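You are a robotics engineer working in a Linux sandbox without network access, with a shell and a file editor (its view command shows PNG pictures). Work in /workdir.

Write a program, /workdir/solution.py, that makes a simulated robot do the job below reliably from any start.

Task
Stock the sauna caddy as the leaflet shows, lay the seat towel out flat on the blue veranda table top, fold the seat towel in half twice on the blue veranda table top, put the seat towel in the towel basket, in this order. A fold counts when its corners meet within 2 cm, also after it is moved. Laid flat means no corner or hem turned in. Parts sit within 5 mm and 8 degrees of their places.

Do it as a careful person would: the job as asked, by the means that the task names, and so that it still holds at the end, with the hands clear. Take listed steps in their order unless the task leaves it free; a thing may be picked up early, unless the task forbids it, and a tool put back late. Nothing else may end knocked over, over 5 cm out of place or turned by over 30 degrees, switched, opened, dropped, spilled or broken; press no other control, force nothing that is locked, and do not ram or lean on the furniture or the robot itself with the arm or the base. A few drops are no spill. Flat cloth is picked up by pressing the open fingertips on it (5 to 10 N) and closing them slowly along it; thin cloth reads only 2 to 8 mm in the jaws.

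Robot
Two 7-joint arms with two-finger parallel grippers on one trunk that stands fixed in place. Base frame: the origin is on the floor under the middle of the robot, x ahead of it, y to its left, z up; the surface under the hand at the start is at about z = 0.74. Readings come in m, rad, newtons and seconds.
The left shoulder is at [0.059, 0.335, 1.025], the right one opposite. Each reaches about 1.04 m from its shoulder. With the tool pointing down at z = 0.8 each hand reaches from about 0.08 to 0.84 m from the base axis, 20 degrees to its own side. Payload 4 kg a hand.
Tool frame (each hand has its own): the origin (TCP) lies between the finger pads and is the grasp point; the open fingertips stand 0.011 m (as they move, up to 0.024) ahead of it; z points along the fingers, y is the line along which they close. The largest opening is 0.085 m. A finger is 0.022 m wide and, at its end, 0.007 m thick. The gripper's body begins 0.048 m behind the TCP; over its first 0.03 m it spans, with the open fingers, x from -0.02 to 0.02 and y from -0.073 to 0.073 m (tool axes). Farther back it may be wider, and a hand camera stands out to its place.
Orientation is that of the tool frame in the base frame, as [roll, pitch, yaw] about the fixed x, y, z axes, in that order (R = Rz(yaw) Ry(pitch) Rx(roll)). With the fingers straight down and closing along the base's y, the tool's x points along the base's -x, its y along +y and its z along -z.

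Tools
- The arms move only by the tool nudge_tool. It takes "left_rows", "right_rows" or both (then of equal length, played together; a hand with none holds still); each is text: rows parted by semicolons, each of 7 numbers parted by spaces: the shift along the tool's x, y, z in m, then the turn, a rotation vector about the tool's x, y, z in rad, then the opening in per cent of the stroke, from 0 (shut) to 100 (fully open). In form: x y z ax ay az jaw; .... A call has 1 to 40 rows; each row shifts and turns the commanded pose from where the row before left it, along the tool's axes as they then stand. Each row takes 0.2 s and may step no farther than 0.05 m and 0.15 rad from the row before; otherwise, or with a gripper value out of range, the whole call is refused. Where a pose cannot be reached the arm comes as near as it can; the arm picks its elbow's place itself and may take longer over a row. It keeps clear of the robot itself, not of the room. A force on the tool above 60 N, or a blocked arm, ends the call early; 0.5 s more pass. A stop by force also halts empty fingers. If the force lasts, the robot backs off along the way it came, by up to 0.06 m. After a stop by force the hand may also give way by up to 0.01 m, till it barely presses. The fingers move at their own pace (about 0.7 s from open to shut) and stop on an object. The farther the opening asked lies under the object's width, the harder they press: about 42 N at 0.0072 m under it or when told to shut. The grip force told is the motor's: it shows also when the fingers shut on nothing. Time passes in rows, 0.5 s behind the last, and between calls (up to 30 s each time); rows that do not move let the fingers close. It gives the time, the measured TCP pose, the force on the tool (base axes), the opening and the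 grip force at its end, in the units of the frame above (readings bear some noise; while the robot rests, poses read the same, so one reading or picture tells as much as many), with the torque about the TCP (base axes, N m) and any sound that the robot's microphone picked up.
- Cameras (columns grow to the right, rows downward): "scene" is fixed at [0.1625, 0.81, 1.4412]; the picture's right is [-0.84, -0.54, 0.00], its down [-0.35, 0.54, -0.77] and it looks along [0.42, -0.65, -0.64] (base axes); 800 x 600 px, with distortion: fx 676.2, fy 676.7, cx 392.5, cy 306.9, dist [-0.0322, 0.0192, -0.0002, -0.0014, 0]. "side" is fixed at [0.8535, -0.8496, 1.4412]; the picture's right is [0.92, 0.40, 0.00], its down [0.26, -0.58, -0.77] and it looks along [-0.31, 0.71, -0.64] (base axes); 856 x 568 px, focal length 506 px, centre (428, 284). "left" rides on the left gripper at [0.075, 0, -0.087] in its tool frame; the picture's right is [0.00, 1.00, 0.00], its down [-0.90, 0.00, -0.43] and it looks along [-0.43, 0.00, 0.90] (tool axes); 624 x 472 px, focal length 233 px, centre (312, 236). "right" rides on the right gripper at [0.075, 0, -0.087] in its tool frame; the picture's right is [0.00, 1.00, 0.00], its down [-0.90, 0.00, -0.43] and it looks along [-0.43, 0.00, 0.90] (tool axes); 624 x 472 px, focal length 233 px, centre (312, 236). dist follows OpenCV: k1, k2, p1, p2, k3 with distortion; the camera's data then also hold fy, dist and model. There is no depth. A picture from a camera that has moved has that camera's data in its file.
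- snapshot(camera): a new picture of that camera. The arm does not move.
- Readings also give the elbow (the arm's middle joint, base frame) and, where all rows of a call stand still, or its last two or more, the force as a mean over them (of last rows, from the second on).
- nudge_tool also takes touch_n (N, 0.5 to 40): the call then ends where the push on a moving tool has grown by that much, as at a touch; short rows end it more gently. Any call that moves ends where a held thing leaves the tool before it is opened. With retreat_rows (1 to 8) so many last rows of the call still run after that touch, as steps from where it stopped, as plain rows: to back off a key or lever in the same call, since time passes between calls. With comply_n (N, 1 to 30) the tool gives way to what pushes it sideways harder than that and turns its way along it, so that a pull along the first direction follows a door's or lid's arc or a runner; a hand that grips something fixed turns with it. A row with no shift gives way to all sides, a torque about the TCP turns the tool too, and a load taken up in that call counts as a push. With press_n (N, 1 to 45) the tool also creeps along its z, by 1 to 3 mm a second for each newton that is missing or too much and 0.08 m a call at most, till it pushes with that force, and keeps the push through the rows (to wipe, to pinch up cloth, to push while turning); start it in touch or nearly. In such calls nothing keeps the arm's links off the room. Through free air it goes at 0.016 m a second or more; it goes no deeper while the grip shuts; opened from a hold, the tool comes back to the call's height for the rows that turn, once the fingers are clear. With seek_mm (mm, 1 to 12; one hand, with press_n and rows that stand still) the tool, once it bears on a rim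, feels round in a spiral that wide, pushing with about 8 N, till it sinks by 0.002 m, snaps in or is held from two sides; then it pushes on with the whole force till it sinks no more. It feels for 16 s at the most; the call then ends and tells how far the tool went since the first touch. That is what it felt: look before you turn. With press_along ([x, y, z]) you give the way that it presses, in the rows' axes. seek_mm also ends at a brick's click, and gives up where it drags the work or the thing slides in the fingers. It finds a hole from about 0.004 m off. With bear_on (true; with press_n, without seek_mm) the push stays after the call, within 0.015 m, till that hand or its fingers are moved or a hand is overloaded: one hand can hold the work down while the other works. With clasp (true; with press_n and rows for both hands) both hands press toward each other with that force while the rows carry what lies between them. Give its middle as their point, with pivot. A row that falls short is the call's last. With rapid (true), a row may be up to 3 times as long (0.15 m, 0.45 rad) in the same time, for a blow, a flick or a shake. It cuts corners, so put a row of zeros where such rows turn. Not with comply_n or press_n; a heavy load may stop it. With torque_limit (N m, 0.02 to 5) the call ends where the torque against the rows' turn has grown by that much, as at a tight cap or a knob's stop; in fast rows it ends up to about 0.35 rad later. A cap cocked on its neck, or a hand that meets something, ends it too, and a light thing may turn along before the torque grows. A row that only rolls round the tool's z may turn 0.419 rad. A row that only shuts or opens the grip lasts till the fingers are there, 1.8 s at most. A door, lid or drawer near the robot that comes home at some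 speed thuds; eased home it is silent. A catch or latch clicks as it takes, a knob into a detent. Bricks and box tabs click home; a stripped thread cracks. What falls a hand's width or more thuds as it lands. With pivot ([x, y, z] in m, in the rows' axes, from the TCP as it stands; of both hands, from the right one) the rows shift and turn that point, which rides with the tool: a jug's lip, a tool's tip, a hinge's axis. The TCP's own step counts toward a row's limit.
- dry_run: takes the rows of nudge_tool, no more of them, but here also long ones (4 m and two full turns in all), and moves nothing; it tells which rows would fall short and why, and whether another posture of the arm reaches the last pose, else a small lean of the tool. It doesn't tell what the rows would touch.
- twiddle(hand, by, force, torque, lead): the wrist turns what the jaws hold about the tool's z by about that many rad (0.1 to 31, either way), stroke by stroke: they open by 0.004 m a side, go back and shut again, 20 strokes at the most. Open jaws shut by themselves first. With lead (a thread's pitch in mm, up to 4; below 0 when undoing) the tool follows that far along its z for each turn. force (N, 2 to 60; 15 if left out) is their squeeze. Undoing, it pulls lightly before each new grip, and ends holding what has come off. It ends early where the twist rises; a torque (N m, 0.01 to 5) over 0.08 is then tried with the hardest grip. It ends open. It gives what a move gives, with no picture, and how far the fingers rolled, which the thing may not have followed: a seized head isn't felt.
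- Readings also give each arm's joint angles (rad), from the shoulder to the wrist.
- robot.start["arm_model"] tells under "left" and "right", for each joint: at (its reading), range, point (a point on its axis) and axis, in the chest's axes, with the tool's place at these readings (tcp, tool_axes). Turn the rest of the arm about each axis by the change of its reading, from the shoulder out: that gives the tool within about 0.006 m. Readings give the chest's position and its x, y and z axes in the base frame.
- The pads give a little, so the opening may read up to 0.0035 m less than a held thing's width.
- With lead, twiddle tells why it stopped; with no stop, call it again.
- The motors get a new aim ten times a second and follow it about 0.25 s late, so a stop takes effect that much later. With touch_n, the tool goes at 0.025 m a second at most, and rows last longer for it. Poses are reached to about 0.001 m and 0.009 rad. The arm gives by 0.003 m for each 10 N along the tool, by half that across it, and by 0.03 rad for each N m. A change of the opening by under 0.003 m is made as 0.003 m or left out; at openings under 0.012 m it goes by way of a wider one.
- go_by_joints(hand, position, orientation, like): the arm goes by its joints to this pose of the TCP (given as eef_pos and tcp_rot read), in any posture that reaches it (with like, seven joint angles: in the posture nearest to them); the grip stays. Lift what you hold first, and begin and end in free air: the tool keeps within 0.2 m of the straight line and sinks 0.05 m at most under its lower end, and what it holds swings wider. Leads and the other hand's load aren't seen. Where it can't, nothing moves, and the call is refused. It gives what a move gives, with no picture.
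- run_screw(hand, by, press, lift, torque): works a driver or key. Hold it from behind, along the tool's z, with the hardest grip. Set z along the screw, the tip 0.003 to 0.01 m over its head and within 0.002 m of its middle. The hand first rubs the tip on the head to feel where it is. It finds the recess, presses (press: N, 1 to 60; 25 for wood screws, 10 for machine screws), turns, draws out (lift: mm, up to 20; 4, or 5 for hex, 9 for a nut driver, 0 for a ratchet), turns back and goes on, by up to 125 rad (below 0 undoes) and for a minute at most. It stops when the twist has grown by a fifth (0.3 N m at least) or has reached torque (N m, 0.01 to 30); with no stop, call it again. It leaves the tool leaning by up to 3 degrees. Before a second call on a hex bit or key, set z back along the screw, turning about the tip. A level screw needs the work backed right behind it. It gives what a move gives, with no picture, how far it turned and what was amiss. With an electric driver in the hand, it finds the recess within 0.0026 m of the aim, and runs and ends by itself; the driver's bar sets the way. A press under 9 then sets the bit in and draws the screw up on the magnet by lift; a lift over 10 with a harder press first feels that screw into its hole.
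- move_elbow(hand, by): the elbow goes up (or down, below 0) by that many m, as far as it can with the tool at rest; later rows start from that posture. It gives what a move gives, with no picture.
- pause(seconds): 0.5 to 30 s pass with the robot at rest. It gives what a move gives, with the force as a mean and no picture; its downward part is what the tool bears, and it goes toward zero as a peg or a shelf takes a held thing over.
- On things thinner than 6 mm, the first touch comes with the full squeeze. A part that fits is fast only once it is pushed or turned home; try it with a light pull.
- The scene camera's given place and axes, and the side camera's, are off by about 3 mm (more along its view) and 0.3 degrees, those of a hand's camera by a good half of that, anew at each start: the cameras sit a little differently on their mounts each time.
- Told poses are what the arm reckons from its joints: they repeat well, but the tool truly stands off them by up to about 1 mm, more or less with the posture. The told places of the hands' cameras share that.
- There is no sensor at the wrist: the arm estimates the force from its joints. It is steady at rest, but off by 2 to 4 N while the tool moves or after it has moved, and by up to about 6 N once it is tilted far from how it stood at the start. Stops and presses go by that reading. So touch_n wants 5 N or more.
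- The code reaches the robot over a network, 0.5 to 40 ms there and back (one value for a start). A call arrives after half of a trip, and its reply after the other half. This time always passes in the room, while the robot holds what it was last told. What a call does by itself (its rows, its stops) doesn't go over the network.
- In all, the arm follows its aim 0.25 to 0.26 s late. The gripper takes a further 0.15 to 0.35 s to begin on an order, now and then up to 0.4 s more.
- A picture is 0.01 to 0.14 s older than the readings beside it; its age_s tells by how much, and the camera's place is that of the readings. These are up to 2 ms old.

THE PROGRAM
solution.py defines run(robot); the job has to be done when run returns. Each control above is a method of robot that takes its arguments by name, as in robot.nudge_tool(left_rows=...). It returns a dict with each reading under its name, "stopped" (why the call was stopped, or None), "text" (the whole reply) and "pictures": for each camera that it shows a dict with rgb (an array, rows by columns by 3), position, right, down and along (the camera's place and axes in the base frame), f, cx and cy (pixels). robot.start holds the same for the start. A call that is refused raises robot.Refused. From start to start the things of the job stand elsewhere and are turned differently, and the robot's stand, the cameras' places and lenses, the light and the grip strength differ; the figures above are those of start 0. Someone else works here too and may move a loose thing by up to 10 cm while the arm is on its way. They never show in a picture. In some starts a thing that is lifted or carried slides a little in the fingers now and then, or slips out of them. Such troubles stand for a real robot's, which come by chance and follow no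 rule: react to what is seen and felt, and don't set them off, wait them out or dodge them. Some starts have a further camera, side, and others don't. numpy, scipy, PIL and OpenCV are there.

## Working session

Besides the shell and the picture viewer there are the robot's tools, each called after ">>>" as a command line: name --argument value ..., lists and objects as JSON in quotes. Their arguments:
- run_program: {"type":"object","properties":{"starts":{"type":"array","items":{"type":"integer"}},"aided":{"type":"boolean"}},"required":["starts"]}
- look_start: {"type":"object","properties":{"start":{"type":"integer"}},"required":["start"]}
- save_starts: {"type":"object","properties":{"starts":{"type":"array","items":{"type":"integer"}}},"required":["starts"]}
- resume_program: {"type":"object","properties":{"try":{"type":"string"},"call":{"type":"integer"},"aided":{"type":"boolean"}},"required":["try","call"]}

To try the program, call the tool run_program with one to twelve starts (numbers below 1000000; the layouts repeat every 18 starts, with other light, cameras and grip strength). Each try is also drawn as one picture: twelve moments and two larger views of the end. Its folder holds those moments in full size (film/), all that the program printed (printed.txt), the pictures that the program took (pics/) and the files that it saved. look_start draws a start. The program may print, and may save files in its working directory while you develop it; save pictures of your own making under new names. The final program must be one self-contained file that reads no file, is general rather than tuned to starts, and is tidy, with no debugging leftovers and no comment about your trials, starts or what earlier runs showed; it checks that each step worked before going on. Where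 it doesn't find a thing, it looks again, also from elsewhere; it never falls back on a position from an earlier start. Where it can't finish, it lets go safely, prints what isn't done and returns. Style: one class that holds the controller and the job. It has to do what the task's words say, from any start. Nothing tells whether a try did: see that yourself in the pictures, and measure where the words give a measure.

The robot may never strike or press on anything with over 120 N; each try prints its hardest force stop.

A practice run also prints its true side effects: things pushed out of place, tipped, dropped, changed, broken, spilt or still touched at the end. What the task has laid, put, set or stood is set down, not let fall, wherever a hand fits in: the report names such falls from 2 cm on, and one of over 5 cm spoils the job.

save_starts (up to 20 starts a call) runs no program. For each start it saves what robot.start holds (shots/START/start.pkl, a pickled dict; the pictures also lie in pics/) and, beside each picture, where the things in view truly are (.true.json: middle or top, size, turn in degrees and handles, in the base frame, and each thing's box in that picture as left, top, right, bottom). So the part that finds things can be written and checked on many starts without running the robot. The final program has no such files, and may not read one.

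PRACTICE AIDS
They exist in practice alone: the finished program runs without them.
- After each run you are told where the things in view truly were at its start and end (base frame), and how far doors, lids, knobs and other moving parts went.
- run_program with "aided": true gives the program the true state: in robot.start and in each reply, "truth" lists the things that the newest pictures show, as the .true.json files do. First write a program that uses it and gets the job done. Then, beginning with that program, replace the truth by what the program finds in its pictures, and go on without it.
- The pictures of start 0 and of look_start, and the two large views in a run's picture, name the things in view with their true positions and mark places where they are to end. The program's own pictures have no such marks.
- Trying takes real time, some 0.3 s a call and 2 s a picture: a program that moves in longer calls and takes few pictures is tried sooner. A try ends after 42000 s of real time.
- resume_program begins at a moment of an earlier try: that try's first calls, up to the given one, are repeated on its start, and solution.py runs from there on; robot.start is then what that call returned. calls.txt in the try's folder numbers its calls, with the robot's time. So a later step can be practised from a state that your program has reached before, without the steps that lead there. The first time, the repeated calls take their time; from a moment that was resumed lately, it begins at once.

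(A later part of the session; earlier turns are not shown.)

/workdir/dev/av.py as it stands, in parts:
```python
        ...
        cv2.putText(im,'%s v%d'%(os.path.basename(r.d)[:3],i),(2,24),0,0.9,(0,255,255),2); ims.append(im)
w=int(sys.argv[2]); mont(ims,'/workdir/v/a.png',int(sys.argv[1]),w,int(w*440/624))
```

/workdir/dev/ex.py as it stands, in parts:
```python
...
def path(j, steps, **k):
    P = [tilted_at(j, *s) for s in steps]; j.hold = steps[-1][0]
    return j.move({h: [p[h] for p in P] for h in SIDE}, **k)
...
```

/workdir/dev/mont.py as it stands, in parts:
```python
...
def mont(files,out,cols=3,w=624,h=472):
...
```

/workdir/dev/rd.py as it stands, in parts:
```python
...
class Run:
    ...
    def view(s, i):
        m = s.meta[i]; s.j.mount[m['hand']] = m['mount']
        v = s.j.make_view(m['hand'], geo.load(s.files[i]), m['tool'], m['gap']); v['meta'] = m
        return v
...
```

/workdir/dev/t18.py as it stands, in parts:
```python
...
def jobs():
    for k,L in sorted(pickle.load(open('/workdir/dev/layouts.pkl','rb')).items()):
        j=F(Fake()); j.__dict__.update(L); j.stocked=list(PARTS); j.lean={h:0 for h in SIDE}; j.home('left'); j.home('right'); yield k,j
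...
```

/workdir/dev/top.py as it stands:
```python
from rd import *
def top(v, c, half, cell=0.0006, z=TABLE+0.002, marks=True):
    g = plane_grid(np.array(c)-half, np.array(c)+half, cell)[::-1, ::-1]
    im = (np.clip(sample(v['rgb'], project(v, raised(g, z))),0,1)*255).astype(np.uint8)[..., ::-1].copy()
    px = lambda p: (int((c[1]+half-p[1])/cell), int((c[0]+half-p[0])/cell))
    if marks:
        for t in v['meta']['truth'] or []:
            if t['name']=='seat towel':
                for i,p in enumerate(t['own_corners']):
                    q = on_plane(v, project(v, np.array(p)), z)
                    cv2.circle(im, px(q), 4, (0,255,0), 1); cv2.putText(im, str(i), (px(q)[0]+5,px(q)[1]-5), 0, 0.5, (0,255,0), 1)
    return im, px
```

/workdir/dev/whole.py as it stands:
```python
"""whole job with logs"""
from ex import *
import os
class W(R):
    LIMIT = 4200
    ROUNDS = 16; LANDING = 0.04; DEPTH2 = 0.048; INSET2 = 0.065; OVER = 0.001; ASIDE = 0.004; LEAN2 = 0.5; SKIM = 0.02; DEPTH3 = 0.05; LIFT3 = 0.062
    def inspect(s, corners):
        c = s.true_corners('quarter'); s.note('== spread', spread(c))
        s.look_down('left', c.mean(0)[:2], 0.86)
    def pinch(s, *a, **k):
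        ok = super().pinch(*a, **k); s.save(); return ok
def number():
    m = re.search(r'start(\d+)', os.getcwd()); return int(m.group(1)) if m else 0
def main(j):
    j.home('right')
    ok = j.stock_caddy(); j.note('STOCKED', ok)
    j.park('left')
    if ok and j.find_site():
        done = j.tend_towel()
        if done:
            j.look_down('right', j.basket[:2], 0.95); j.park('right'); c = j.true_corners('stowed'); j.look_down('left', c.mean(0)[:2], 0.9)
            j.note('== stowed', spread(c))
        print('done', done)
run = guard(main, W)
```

```bash
cd /workdir; cat > dev/story.py <<'E'
"""one line per step of a whole try"""
import sys, re, glob
for pat in sys.argv[1:]:
  for d in sorted(glob.glob('/workdir/runs/'+pat), key=lambda d:(d[:17],int(d.split('start')[1]))):
    out=[]; 
    for l in open(d+'/log.txt'):
        if m:=re.search(r'v(\d+) .* T round open (\S+)',l): out.append(f'v{m[1]}:{m[2]}')
        elif m:=re.search(r'STEP (\w+)',l): out.append(m[1].upper() if m[1]!='spread' else '')
        elif m:=re.search(r'\] hems (\[\]|\[\()',l): out.append('heap' if m[1]=='[]' else 'hem')
        elif 'T kite' in l: out.append('k')
        elif m:=re.search(r'span (\d\.\d\d)',l): out.append(m[1])
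        elif 'no room' in l: out.append('#') if out[-1]!='#' else 0
        elif 'held thing left' in l: out.append('SLIP')
        elif 'STOP' in l: out.append('STOP')
        elif 'out of reach' in l: out.append('R')
        elif 'hung False' in l: out.append('lost')
        elif m:=re.search(r'== (\w+) (\d+)',l): out.append(f'<{m[2]}>')
        elif 'Traceback' in l: out.append('CRASH')
        elif 'SETBACK' in l: out.append('setback')
        if m:=re.search(r' r(\d+)\]',l): t=m[1]
    print(d.split('/')[-1],f'r{t}',' '.join(o for o in out if o))
E
python dev/story.py '056*'
```

```text
056_start0 r2684 v42:0.27 heap R k 0.31 k 0.41 v50:0.55 hem v55:0.96 hem v60:0.96 SMOOTH v61:0.99 hem v66:0.96 SMOOTH v67:0.98 FIRST v72:0.51 SECOND v75:0.5 SECOND v78:0.48 hem v83:0.5 hem v88:0.46 hem v93:0.46 heap k 0.28 k 0.25 k 0.32 v103:0.41 heap k 0.26 k 0.25 k 0.37 v113:0.6 hem v118:0.85 hem
056_start1 r1186 v42:0.27 heap R k 0.37 v48:0.42 hem v53:0.8 hem SLIP v56:0.78 hem v61:0.84 hem v64:0.84 hem v69:1.0 SMOOTH v70:1.0 hem v75:0.98 SMOOTH v76:0.98 hem SLIP v79:0.99 SMOOTH v80:1.0 hem v85:0.99 SMOOTH v86:0.99 hem v91:0.97 SMOOTH v92:0.99 hem
056_start2 r1285 v42:0.27 heap k 0.40 v48:0.47 hem v53:0.86 hem v58:0.99 SMOOTH v59:0.99 FIRST v64:0.51 SECOND v67:0.47 hem v72:0.51 hem v77:0.52 hem v82:0.97 SMOOTH v83:0.99 FIRST v88:0.5 SECOND v93:0.26 <20> TURN v95:0.26 <20> STOW R <36>
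056_start3 r1856 v42:0.27 heap k 0.27 k SLIP 0.51 v48:0.25 heap k 0.50 v54:0.46 hem v59:0.83 hem v64:0.98 SMOOTH v66:0.99 FIRST v71:0.49 SECOND v76:0.28 heap k 0.50 v82:0.56 hem v87:0.96 SMOOTH v88:0.98 FIRST v93:0.5 hem v98:0.98 SMOOTH v99:0.99 FIRST v104:0.5 SECOND v109:0.27 <46> TURN
056_start4 r1350 v42:0.27 heap k 0.36 k 0.42 v50:0.52 hem v55:0.82 hem v60:0.87 hem v65:0.85 hem v70:0.89 hem v75:0.91 hem v80:0.99 SMOOTH v81:1.0 FIRST v86:0.51 SECOND v91:0.28 <35> TURN v93:0.28 <35> STOW R <33>
056_start5 r1232 v42:0.27 heap k 0.31 k 0.50 v50:0.54 hem v55:0.79 hem v60:0.98 SMOOTH v62:0.2 heap k 0.45 v68:0.55 hem v73:0.98 SMOOTH v74:0.97 FIRST v79:0.49 SECOND v84:0.27 <57> TURN v86:0.27 <57> STOW R <59>
056_start6 r831 v42:0.27 heap k 0.50 v48:0.5 hem v53:0.9 hem v58:0.98 SMOOTH v59:0.98 FIRST v64:0.5 SECOND v69:0.28 <40> TURN v71:0.28 <39> STOW R <33>
056_start7 r1929 v42:0.27 heap k 0.34 k 0.38 v50:0.52 hem v55:0.71 hem v60:0.71 hem v65:0.98 SMOOTH v66:0.99 heap k 0.43 v72:0.47 heap k 0.49 v78:0.49 hem v83:0.87 hem v88:0.83 hem v93:0.84 hem v98:0.91 hem v103:0.84 hem v108:0.9 hem v113:0.84 hem v118:0.83 hem
056_start10 r1251 v42:0.24 heap k 0.45 v48:0.44 hem v53:0.86 hem v56:0.89 hem v59:0.92 SMOOTH v60:0.94 hem v63:0.95 SMOOTH v64:0.95 FIRST v69:0.5 hem v74:0.51 hem v79:0.99 SMOOTH v80:1.0 FIRST v85:0.5 hem v90:0.97 SMOOTH v91:0.99 FIRST v96:0.5 SECOND
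056_start12 r1758 v42:0.27 heap k 0.48 v48:0.43 hem v53:0.95 SMOOTH v54:0.96 hem v59:0.96 SMOOTH v60:0.98 hem v65:0.99 SMOOTH v66:0.99 FIRST R lost v69:0.27 hem R v72:0.29 heap k 0.48 v78:0.41 heap k 0.45 v84:0.51 heap k 0.40 v90:0.44 hem v95:0.92 hem v100:0.99 SMOOTH v101:0.99 FIRST
056_start15 r2419 SLIP setback v48:0.27 heap R k 0.35 k 0.38 v56:0.45 heap k 0.40 v62:0.5 heap k SLIP v66:0.27 heap k v70:0.2 heap R k 0.42 v76:0.62 hem # k 0.50 v82:0.56 hem v87:0.77 hem v92:0.92 hem v97:0.82 hem v102:0.85 hem v107:0.84 hem v112:0.78 hem v117:0.75 hem v122:0.78 hem v127:0.77 hem
056_start16 r1309 v42:0.27 heap k 0.38 v48:0.36 hem v53:0.71 hem v58:0.9 hem v63:0.88 hem v68:0.85 hem v73:0.88 hem v78:0.84 hem v83:0.99 SMOOTH v84:1.0 FIRST v89:0.51 SECOND v92:0.5 SECOND v97:0.29 <49> TURN v99:0.29 <49> STOW R <40>
```

```bash
cd /workdir
cat > dev/rounds.py <<'E'
"""top views of the logged towel states: rounds.py cols size run[:first-last] ..."""
from top import *
import re
cols,size=int(sys.argv[1]),int(sys.argv[2]); ims=[]
for a in sys.argv[3:]:
    d,_,span=a.partition(':'); r=Run(d); log=open(r.d+'/log.txt').read(); row=[]
    lo,hi=map(int,span.split('-')) if span else (0,999)
    for i in re.findall(r'v(\d+) .* T round',log)[1:]:
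        if lo<=int(i)<=hi and int(i)<len(r.meta):
            v=r.view(int(i)); t=[t for t in v['meta']['truth'] if t['name']=='seat towel']
            if not t: continue
            half=0.27
            im,px=top(v,np.array(t[0]['centre'][:2]),half,2*half/size)
            cv2.putText(im,f"{d.split('start')[1]} v{i} {t[0]['lies_open']}",(3,15),0,0.5,(0,255,255),1); row.append(im)
    ims+=row
mont(ims,'/workdir/v/a.png',cols,size,size)
E
python dev/rounds.py 8 230 056_start0 056_start1 056_start2 056_start3; cp v/a.png v/b.png; python dev/rounds.py 8 230 056_start4:0-82 056_start7 056_start15:76-200 056_start16:0-85 056_start10
```

```text
(no output)
```

View /workdir/v/b.png

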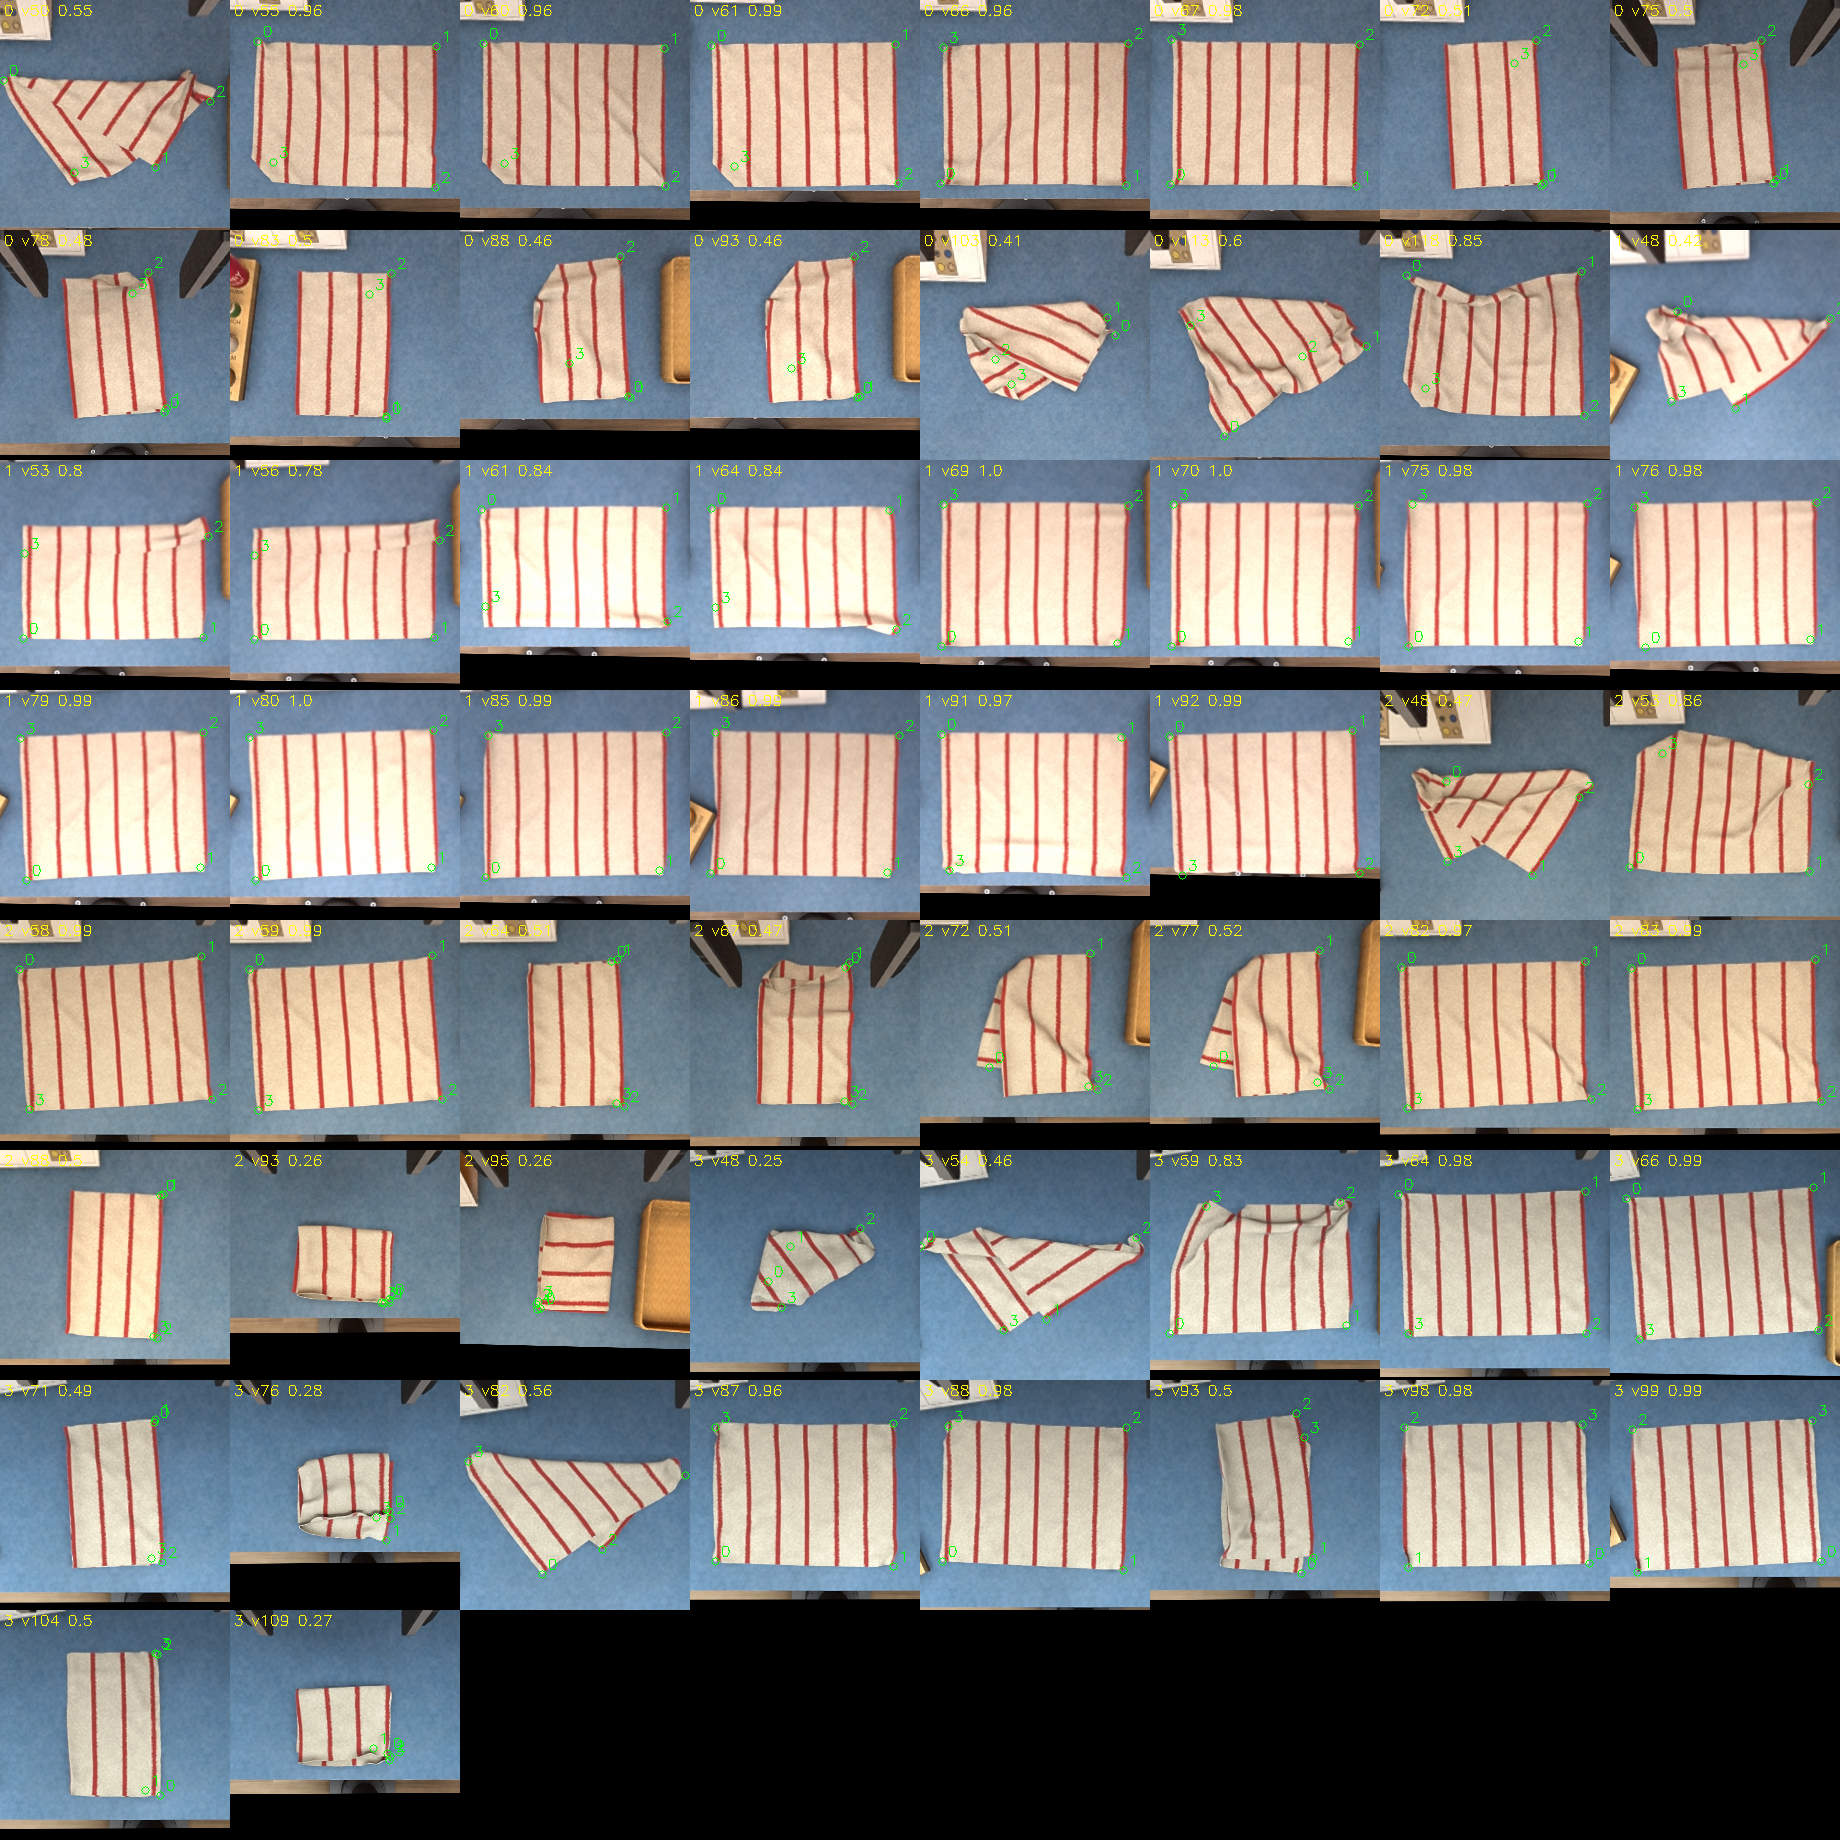

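View /workdir/v/a.png

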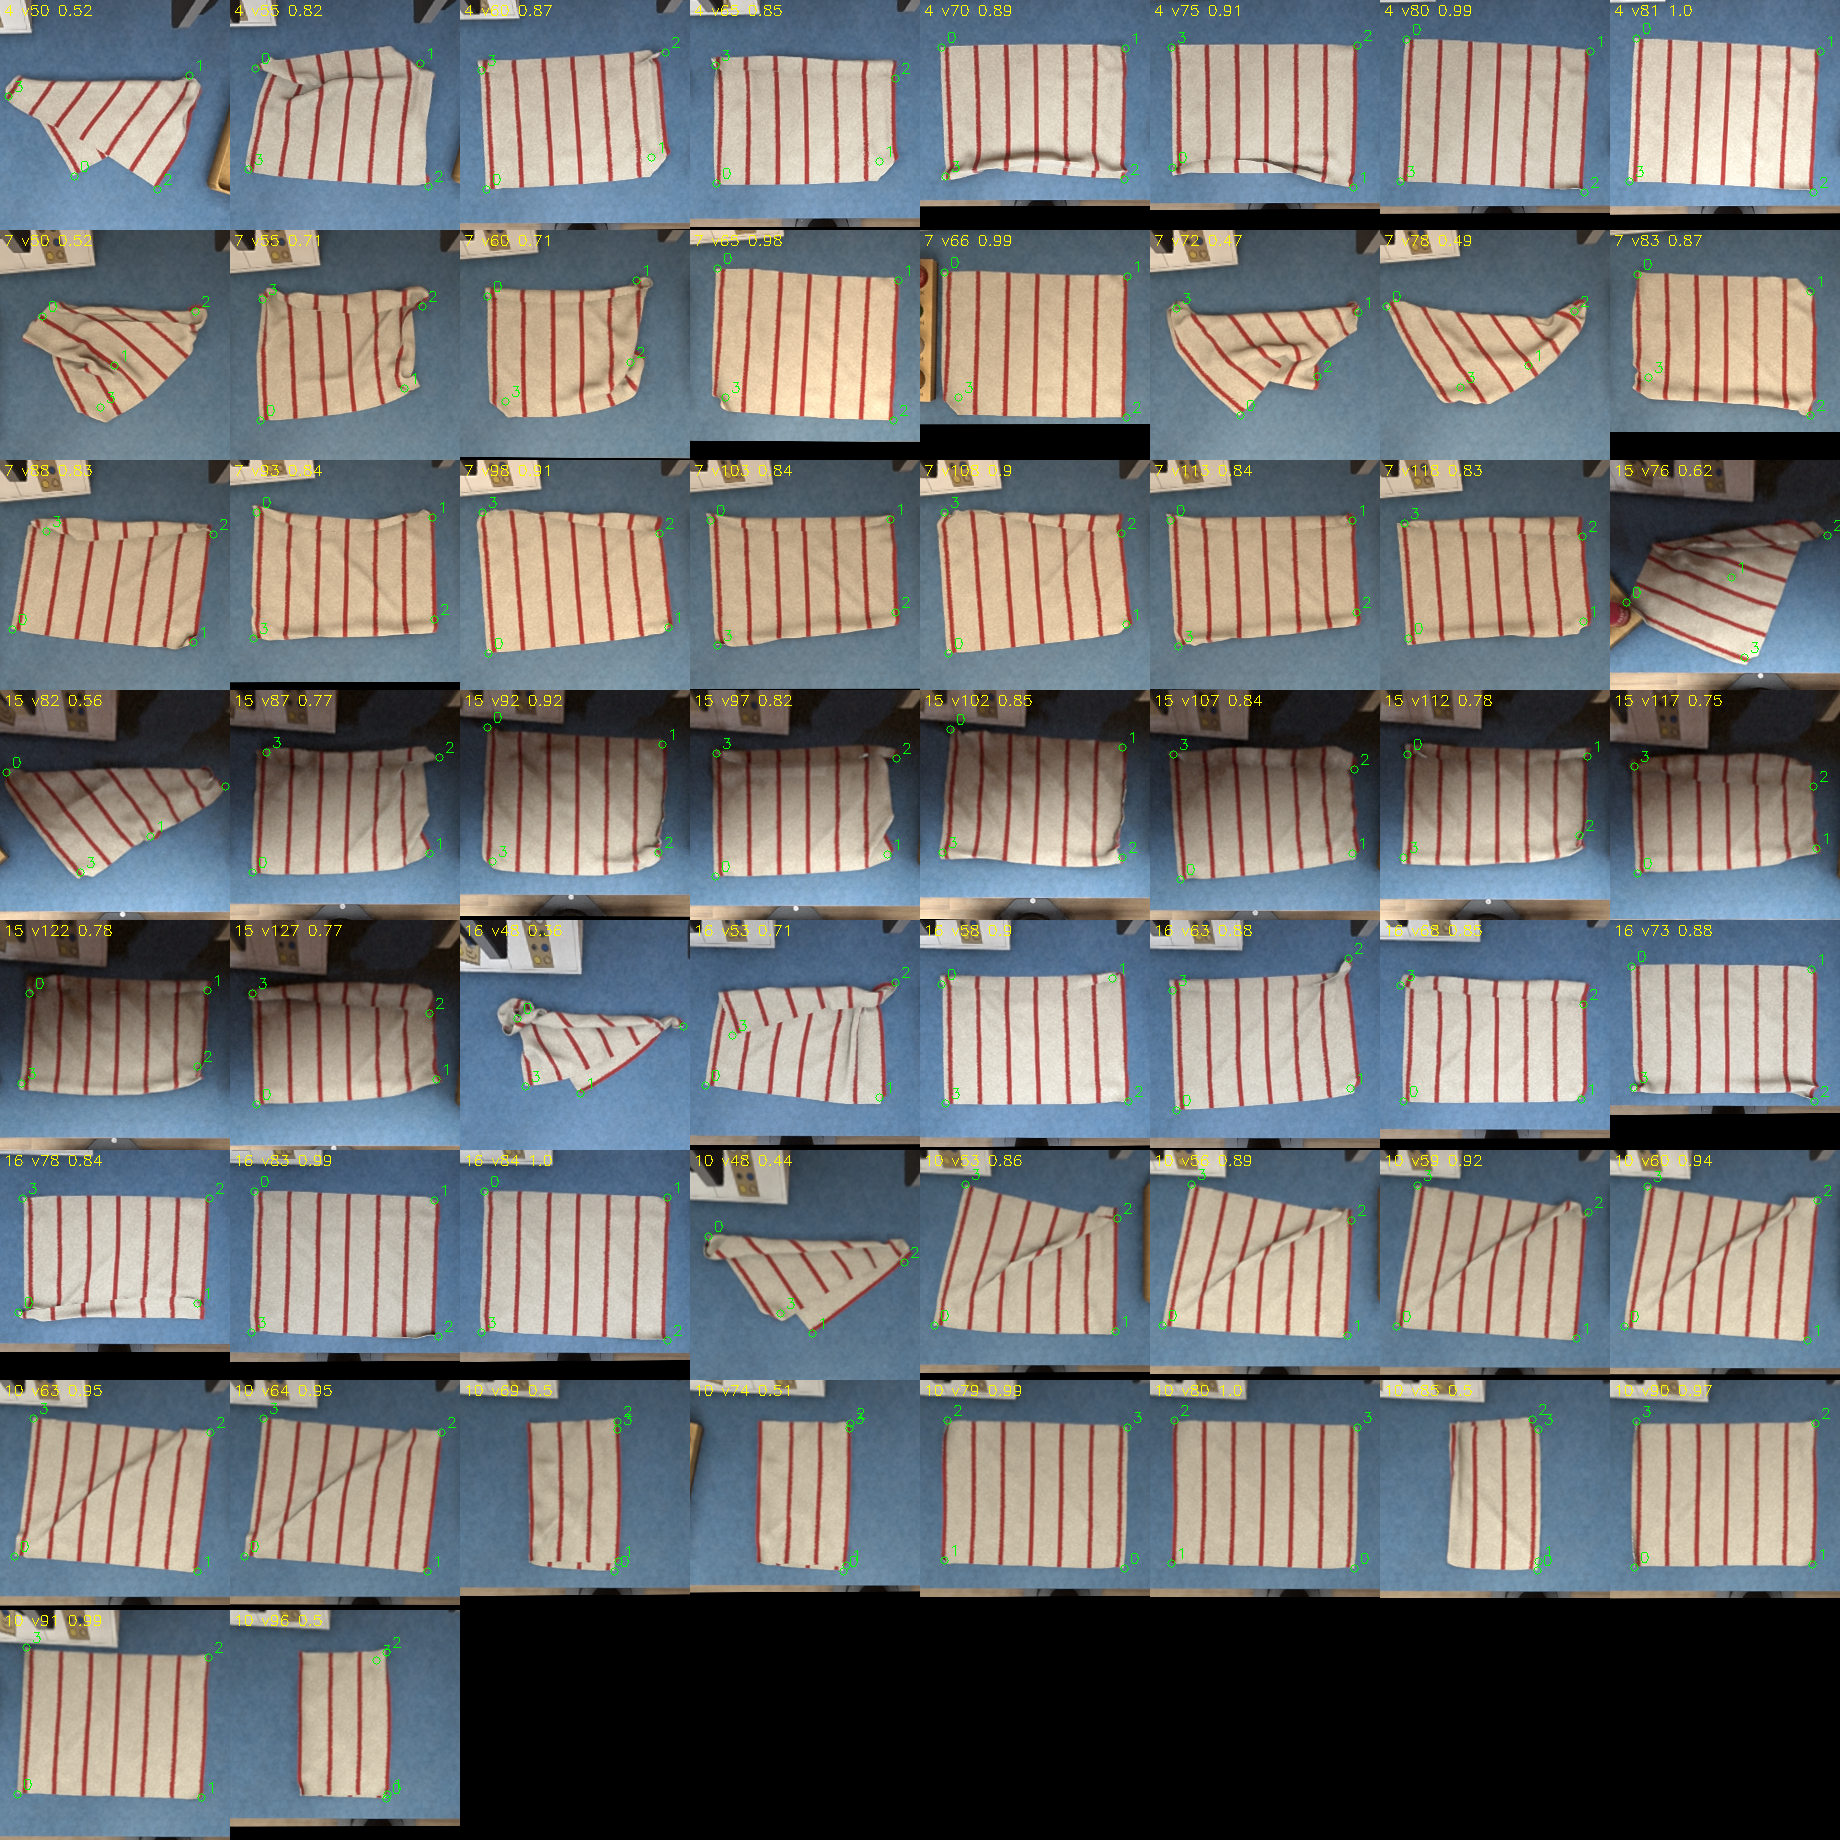

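```bash
cd /workdir; for s in 0 2 3 4 5 6 10 16; do echo s$s; grep -B3 -A14 'STEP second' runs/056_start$s/log.txt | grep -E 'T round|eased|shut|C (down|quarter|pinched)|sheet' | cut -c1-170 | sed 's/ t[0-9]* r[0-9]*//'; done; python - <<'E'
import sys; sys.path.insert(0,'/workdir/dev')
from top import *
import re
ims=[]
for s,v in ((2,88),(3,71),(3,104),(4,86),(5,79),(6,64),(16,92)):
    r=Run(f'056_start{s}')
    for k in (0,1,2,3,4,5):
        m=r.meta[v+k]
        if k in(0,5):
            w=r.view(v+k); t=[t for t in m['truth'] if t['name']=='seat towel'][0]; h=0.19 if k==0 else 0.14
            im,_=top(w,np.array(t['centre'][:2]),h,2*h/300)
        else: im=cv2.resize(cv2.imread(r.files[v+k])[120:400,172:452],(300,300))
        cv2.putText(im,f's{s} v{v+k}',(2,16),0,0.6,(0,255,255),2); ims.append(im)
mont(ims,'/workdir/v/a.png',6,280,280)
E
```

```text
s0
[293 v72] T round open 0.51 top 0.753 [[0.43, -0.077, 0.741], [0.436, -0.079, 0.753], [0.769, -0.065, 0.743], [0.717, -0.014, 0.741]]
[293 v72] sheet [9. 4. 7. 4.] stray 4.4 area 1.052
[300 v72] shut [(0.0071, [0.9, -1.7, 7.6]), (0.0019, [0.8, 2.0, 4.1])]
[301 v72] eased [0.0043, 0.0019]
[308 v75] T round open 0.5 top 0.754 [[0.441, -0.08, 0.741], [0.45, -0.083, 0.752], [0.775, -0.052, 0.742], [0.721, -0.009, 0.741]]
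[308 v75] sheet [116.  49. 114.  57.] stray 7.6 area 2.048
[308 v75] sheet [ 1. -1. -1.  7.] stray 7.6 area 1.024
[315 v75] shut [(0.0053, [1.3, -0.4, 6.3]), (0.0019, [1.8, 2.0, 1.8])]
[316 v75] eased [0.0053, 0.0019]
[323 v78] T round open 0.48 top 0.768 [[0.445, -0.081, 0.741], [0.455, -0.083, 0.752], [0.766, -0.041, 0.751], [0.725, -0.006, 0.741]]
[323 v78] sheet [111.  50. 112.  58.] stray 16.3 area 2.029
[323 v78] sheet [-4.  0. -3.  8.] stray 16.3 area 1.014
[323 v78] sheet [-104. -115. -103. -107.] stray 16.3 area 0.507
[330 v78] shut [(0.0025, [-1.1, 0.9, 3.7]), (0.0059, [-0.7, 0.9, 5.2])]
[331 v78] eased [0.0025, 0.0025]
s2
[246 v64] T round open 0.51 top 0.762 [[0.628, -0.052, 0.741], [0.623, -0.065, 0.756], [0.289, -0.082, 0.754], [0.295, -0.064, 0.748]]
[246 v64] sheet [9. 5. 3. 5.] stray 5.5 area 1.052
[253 v64] shut [(0.0061, [1.9, -2.1, 7.7]), (0.0051, [3.0, -0.7, 5.8])]
[254 v64] eased [0.0024, 0.0051]
[261 v67] T round open 0.47 top 0.775 [[0.621, -0.055, 0.741], [0.605, -0.057, 0.773], [0.299, -0.067, 0.757], [0.305, -0.05, 0.75]]
[261 v67] sheet [105.  56. 115.  55.] stray 28.3 area 2.032
[261 v67] sheet [-10.   6.   0.   5.] stray 28.3 area 1.016
[261 v67] sheet [-110. -109. -100. -110.] stray 28.3 area 0.508
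[268 v67] shut [(0.008, [-0.4, -1.1, 8.0]), (0.0016, [1.6, 1.4, 4.5])]
[269 v67] eased [0.0024, 0.0016]
[351 v88] T round open 0.5 top 0.755 [[0.605, -0.066, 0.741], [0.603, -0.071, 0.754], [0.271, -0.059, 0.749], [0.274, -0.051, 0.746]]
[351 v88] sheet [7. 8. 5. 2.] stray 3.6 area 1.051
[358 v88] shut [(0.008, [0.9, -0.4, 8.5]), (0.008, [3.2, -2.0, 7.7])]
[359 v88] eased [0.0064, 0.0077]
[362 v90] C pinched [[582, -53, 6], [566, -45, 43], [266, -53, 9], [269, -45, 5]] 0.784
[365 v90] C down [[354, -38, 6], [339, -35, 43], [264, -52, 7], [267, -45, 5]] 0.784
[373 v93] T round open 0.26 top 0.763 [[0.267, -0.059, 0.754], [0.258, -0.062, 0.741], [0.256, -0.051, 0.745], [0.259, -0.044, 0.743]]
[373 v93] sheet [ 8.  8. 15.  5.] stray 11.0 area 1.102
[374 v93] C quarter [[267, -59, 13], [258, -62, 0], [256, -51, 4], [259, -44, 2]] 0.763
[383 v95] T round open 0.26 top 0.763 [[0.435, -0.073, 0.754], [0.432, -0.063, 0.741], [0.444, -0.061, 0.744], [0.45, -0.065, 0.742]]
[383 v95] sheet [10.  7. 18.  5.] stray 11.2 area 1.115
[384 v95] C quarter [[435, -73, 13], [432, -63, 0], [444, -61, 3], [450, -65, 1]] 0.763
s3
[291 v71] T round open 0.49 top 0.758 [[0.672, 0.065, 0.741], [0.672, 0.064, 0.754], [0.342, 0.046, 0.741], [0.352, 0.071, 0.741]]
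[291 v71] sheet [10. -0.  2.  4.] stray 10.6 area 1.036
[298 v71] shut [(0.0071, [1.9, -1.3, 6.2]), (0.0037, [2.5, -1.0, 5.6])]
[299 v71] eased [0.0041, 0.0037]
[302 v73] C pinched [[643, 81, 22], [629, 98, 53], [358, 39, 0], [357, 69, 0]] 0.794
[305 v73] C down [[413, 64, 20], [408, 84, 54], [351, 39, 0], [352, 69, 0]] 0.795
[313 v76] T round open 0.28 top 0.773 [[0.367, 0.049, 0.772], [0.298, 0.046, 0.741], [0.35, 0.036, 0.741], [0.352, 0.069, 0.741]]
[313 v76] sheet [11.  9.  0. 46.] stray 16.2 area 1.18
[313 v76] sheet [-104.  -41. -115.   -4.] stray 16.2 area 0.59
[313 v76] sheet [-204. -156. -215. -119.] stray 16.2 area 0.295
[317 v76] shut [(0.0027, [0.7, 1.6, 8.1])]
[441 v104] T round open 0.5 top 0.759 [[0.332, 0.051, 0.759], [0.34, 0.083, 0.741], [0.659, 0.054, 0.744], [0.66, 0.059, 0.75]]
[441 v104] sheet [ 9.  0.  4. -2.] stray 7.6 area 1.026
[448 v104] shut [(0.0065, [1.6, 0.2, 7.3]), (0.0082, [4.2, -0.6, 10.4])]
[449 v104] eased [0.0044, 0.0061]
[452 v106] C pinched [[342, 47, 18], [349, 80, 0], [636, 93, 38], [632, 84, 44]] 0.79
[455 v106] C down [[339, 49, 25], [346, 80, 0], [396, 94, 30], [408, 74, 46]] 0.793
[463 v109] T round open 0.27 top 0.772 [[0.334, 0.046, 0.746], [0.346, 0.079, 0.741], [0.329, 0.045, 0.763], [0.321, 0.05, 0.768]]
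[463 v109] sheet [-4. 20. 10. 17.] stray 8.9 area 1.135
[464 v109] C quarter [[334, 46, 5], [346, 79, 0], [329, 45, 22], [321, 50, 27]] 0.772
s4
[343 v86] T round open 0.51 top 0.769 [[0.675, -0.001, 0.741], [0.667, -0.026, 0.742], [0.334, -0.025, 0.741], [0.34, -0.005, 0.743]]
[343 v86] sheet [11. 10.  2.  4.] stray 9.4 area 1.062
[350 v86] shut [(0.0069, [2.2, 0.0, 7.5]), (0.0075, [3.0, -0.3, 13.0])]
[351 v86] eased [0.006, 0.0045]
[354 v88] C pinched [[638, 2, 4], [660, -1, 8], [341, -30, 0], [345, -9, 3]] 0.774
[357 v88] C down [[396, -3, 10], [410, -16, 4], [333, -33, 0], [339, -11, 1]] 0.777
[365 v91] T round open 0.28 top 0.775 [[0.334, -0.005, 0.761], [0.319, -0.034, 0.75], [0.321, -0.031, 0.741], [0.328, -0.01, 0.742]]
[365 v91] sheet [16.  2. 12. 15.] stray 10.2 area 1.134
[366 v91] C quarter [[334, -5, 20], [319, -34, 9], [321, -31, 0], [328, -10, 1]] 0.775
[375 v93] T round open 0.28 top 0.775 [[0.497, -0.039, 0.761], [0.474, -0.018, 0.75], [0.475, -0.02, 0.741], [0.494, -0.033, 0.742]]
[375 v93] sheet [18.  4. 15. 15.] stray 11.0 area 1.148
[376 v93] C quarter [[497, -39, 20], [474, -18, 9], [475, -20, 0], [494, -33, 1]] 0.775
s5
[323 v79] T round open 0.49 top 0.759 [[0.719, -0.028, 0.743], [0.685, 0.011, 0.755], [0.388, -0.042, 0.741], [0.386, -0.052, 0.752]]
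[323 v79] sheet [ 2. -3.  2.  3.] stray 6.4 area 1.017
[330 v79] shut [(0.0034, [1.9, 0.5, 6.2]), (0.0068, [0.9, -1.6, 5.0])]
[331 v79] eased [0.0034, 0.0061]
[334 v81] C pinched [[704, 10, 5], [658, 14, 17], [386, -44, 0], [385, -54, 11]] 0.785
[337 v81] C down [[472, -37, 11], [429, -22, 22], [381, -44, 0], [379, -54, 11]] 0.784
[345 v84] T round open 0.27 top 0.778 [[0.37, -0.072, 0.741], [0.404, -0.026, 0.745], [0.376, -0.045, 0.741], [0.373, -0.057, 0.747]]
[345 v84] sheet [15. 15.  9.  3.] stray 13.2 area 1.117
[346 v84] C quarter [[370, -72, 0], [404, -26, 4], [376, -45, 0], [373, -57, 6]] 0.778
[355 v86] T round open 0.27 top 0.778 [[0.345, -0.019, 0.741], [0.389, -0.056, 0.745], [0.371, -0.027, 0.741], [0.359, -0.024, 0.747]]
[355 v86] sheet [15.  3. 14. 15.] stray 12.0 area 1.131
[356 v86] C quarter [[345, -19, 0], [389, -56, 4], [371, -27, 0], [359, -24, 6]] 0.778
s6
[246 v64] T round open 0.5 top 0.758 [[0.283, -0.038, 0.742], [0.286, -0.048, 0.741], [0.619, -0.051, 0.741], [0.617, -0.029, 0.741]]
[246 v64] sheet [ 8. 12.  4. -0.] stray 13.3 area 1.05
[253 v64] shut [(0.0068, [2.9, 1.6, 6.8]), (0.0032, [2.2, 1.0, 12.2])]
[254 v64] eased [0.0059, 0.0029]
[257 v66] C pinched [[285, -45, 1], [289, -55, 0], [578, -29, 52], [573, -20, 17]] 0.793
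[260 v66] C down [[286, -46, 2], [290, -57, 0], [361, -27, 53], [346, -17, 24]] 0.794
[268 v69] T round open 0.28 top 0.777 [[0.287, -0.045, 0.741], [0.291, -0.056, 0.741], [0.256, -0.039, 0.748], [0.29, -0.022, 0.761]]
[268 v69] sheet [17. 30. 11.  5.] stray 17.0 area 1.17
[269 v69] C quarter [[287, -45, 0], [291, -56, 0], [256, -39, 7], [290, -22, 20]] 0.777
[278 v71] T round open 0.28 top 0.778 [[0.391, -0.079, 0.741], [0.381, -0.084, 0.741], [0.393, -0.047, 0.749], [0.414, -0.078, 0.761]]
[278 v71] sheet [12.  4. 23. 29.] stray 18.2 area 1.183
[279 v71] C quarter [[391, -79, 0], [381, -84, 0], [393, -47, 8], [414, -78, 20]] 0.778
s10
[396 v96] T round open 0.5 top 0.763 [[0.319, 0.043, 0.741], [0.329, 0.041, 0.742], [0.662, 0.043, 0.744], [0.644, 0.067, 0.741]]
[396 v96] sheet [14.  1.  4.  5.] stray 11.9 area 1.043
[403 v96] shut [(0.0078, [0.9, 1.0, 7.6]), (0.0063, [1.7, -0.1, 11.6])]
[404 v96] eased [0.0044, 0.003]
[407 v98] C pinched [[326, 42, 0], [335, 40, 1], [629, 59, 42], [626, 67, 3]] 0.786
[410 v98] C down [[321, 43, 0], [330, 41, 1], [408, 59, 32], [396, 59, 13]] 0.785
s16
[345 v89] T round open 0.51 top 0.76 [[0.592, -0.062, 0.741], [0.593, -0.066, 0.756], [0.268, -0.07, 0.752], [0.26, -0.022, 0.741]]
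[345 v89] sheet [ 6.  5. -2. 13.] stray 9.0 area 1.058
[352 v89] shut [(0.0064, [0.7, -0.2, 9.8]), (0.0064, [2.3, 2.0, 7.9])]
[353 v89] eased [0.0023, 0.0032]
[360 v92] T round open 0.5 top 0.762 [[0.595, -0.057, 0.741], [0.598, -0.051, 0.756], [0.274, -0.071, 0.751], [0.266, -0.023, 0.741]]
[360 v92] sheet [118.  54. 100.  66.] stray 11.1 area 2.07
[360 v92] sheet [  3.   4. -15.  16.] stray 11.1 area 1.035
[367 v92] shut [(0.0048, [2.4, -0.4, 8.7]), (0.0069, [2.2, 0.1, 6.9])]
[368 v92] eased [0.0028, 0.0055]
[371 v94] C pinched [[561, -56, 9], [573, -43, 18], [275, -72, 9], [266, -23, 0]] 0.774
[374 v94] C down [[324, -56, 9], [344, -37, 9], [269, -71, 8], [262, -22, 0]] 0.781
[382 v97] T round open 0.29 top 0.769 [[0.272, -0.06, 0.757], [0.241, -0.059, 0.741], [0.272, -0.07, 0.744], [0.26, -0.022, 0.741]]
[382 v97] sheet [10. 29. 19. 13.] stray 12.2 area 1.2
[383 v97] C quarter [[272, -60, 16], [241, -59, 0], [272, -70, 3], [260, -22, 0]] 0.769
[392 v99] T round open 0.29 top 0.769 [[0.322, -0.1, 0.751], [0.322, -0.072, 0.741], [0.313, -0.102, 0.744], [0.361, -0.089, 0.741]]
[392 v99] sheet [21. 15.  8. 27.] stray 11.1 area 1.205
[393 v99] C quarter [[322, -100, 10], [322, -72, 0], [313, -102, 3], [361, -89, 0]] 0.769
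```

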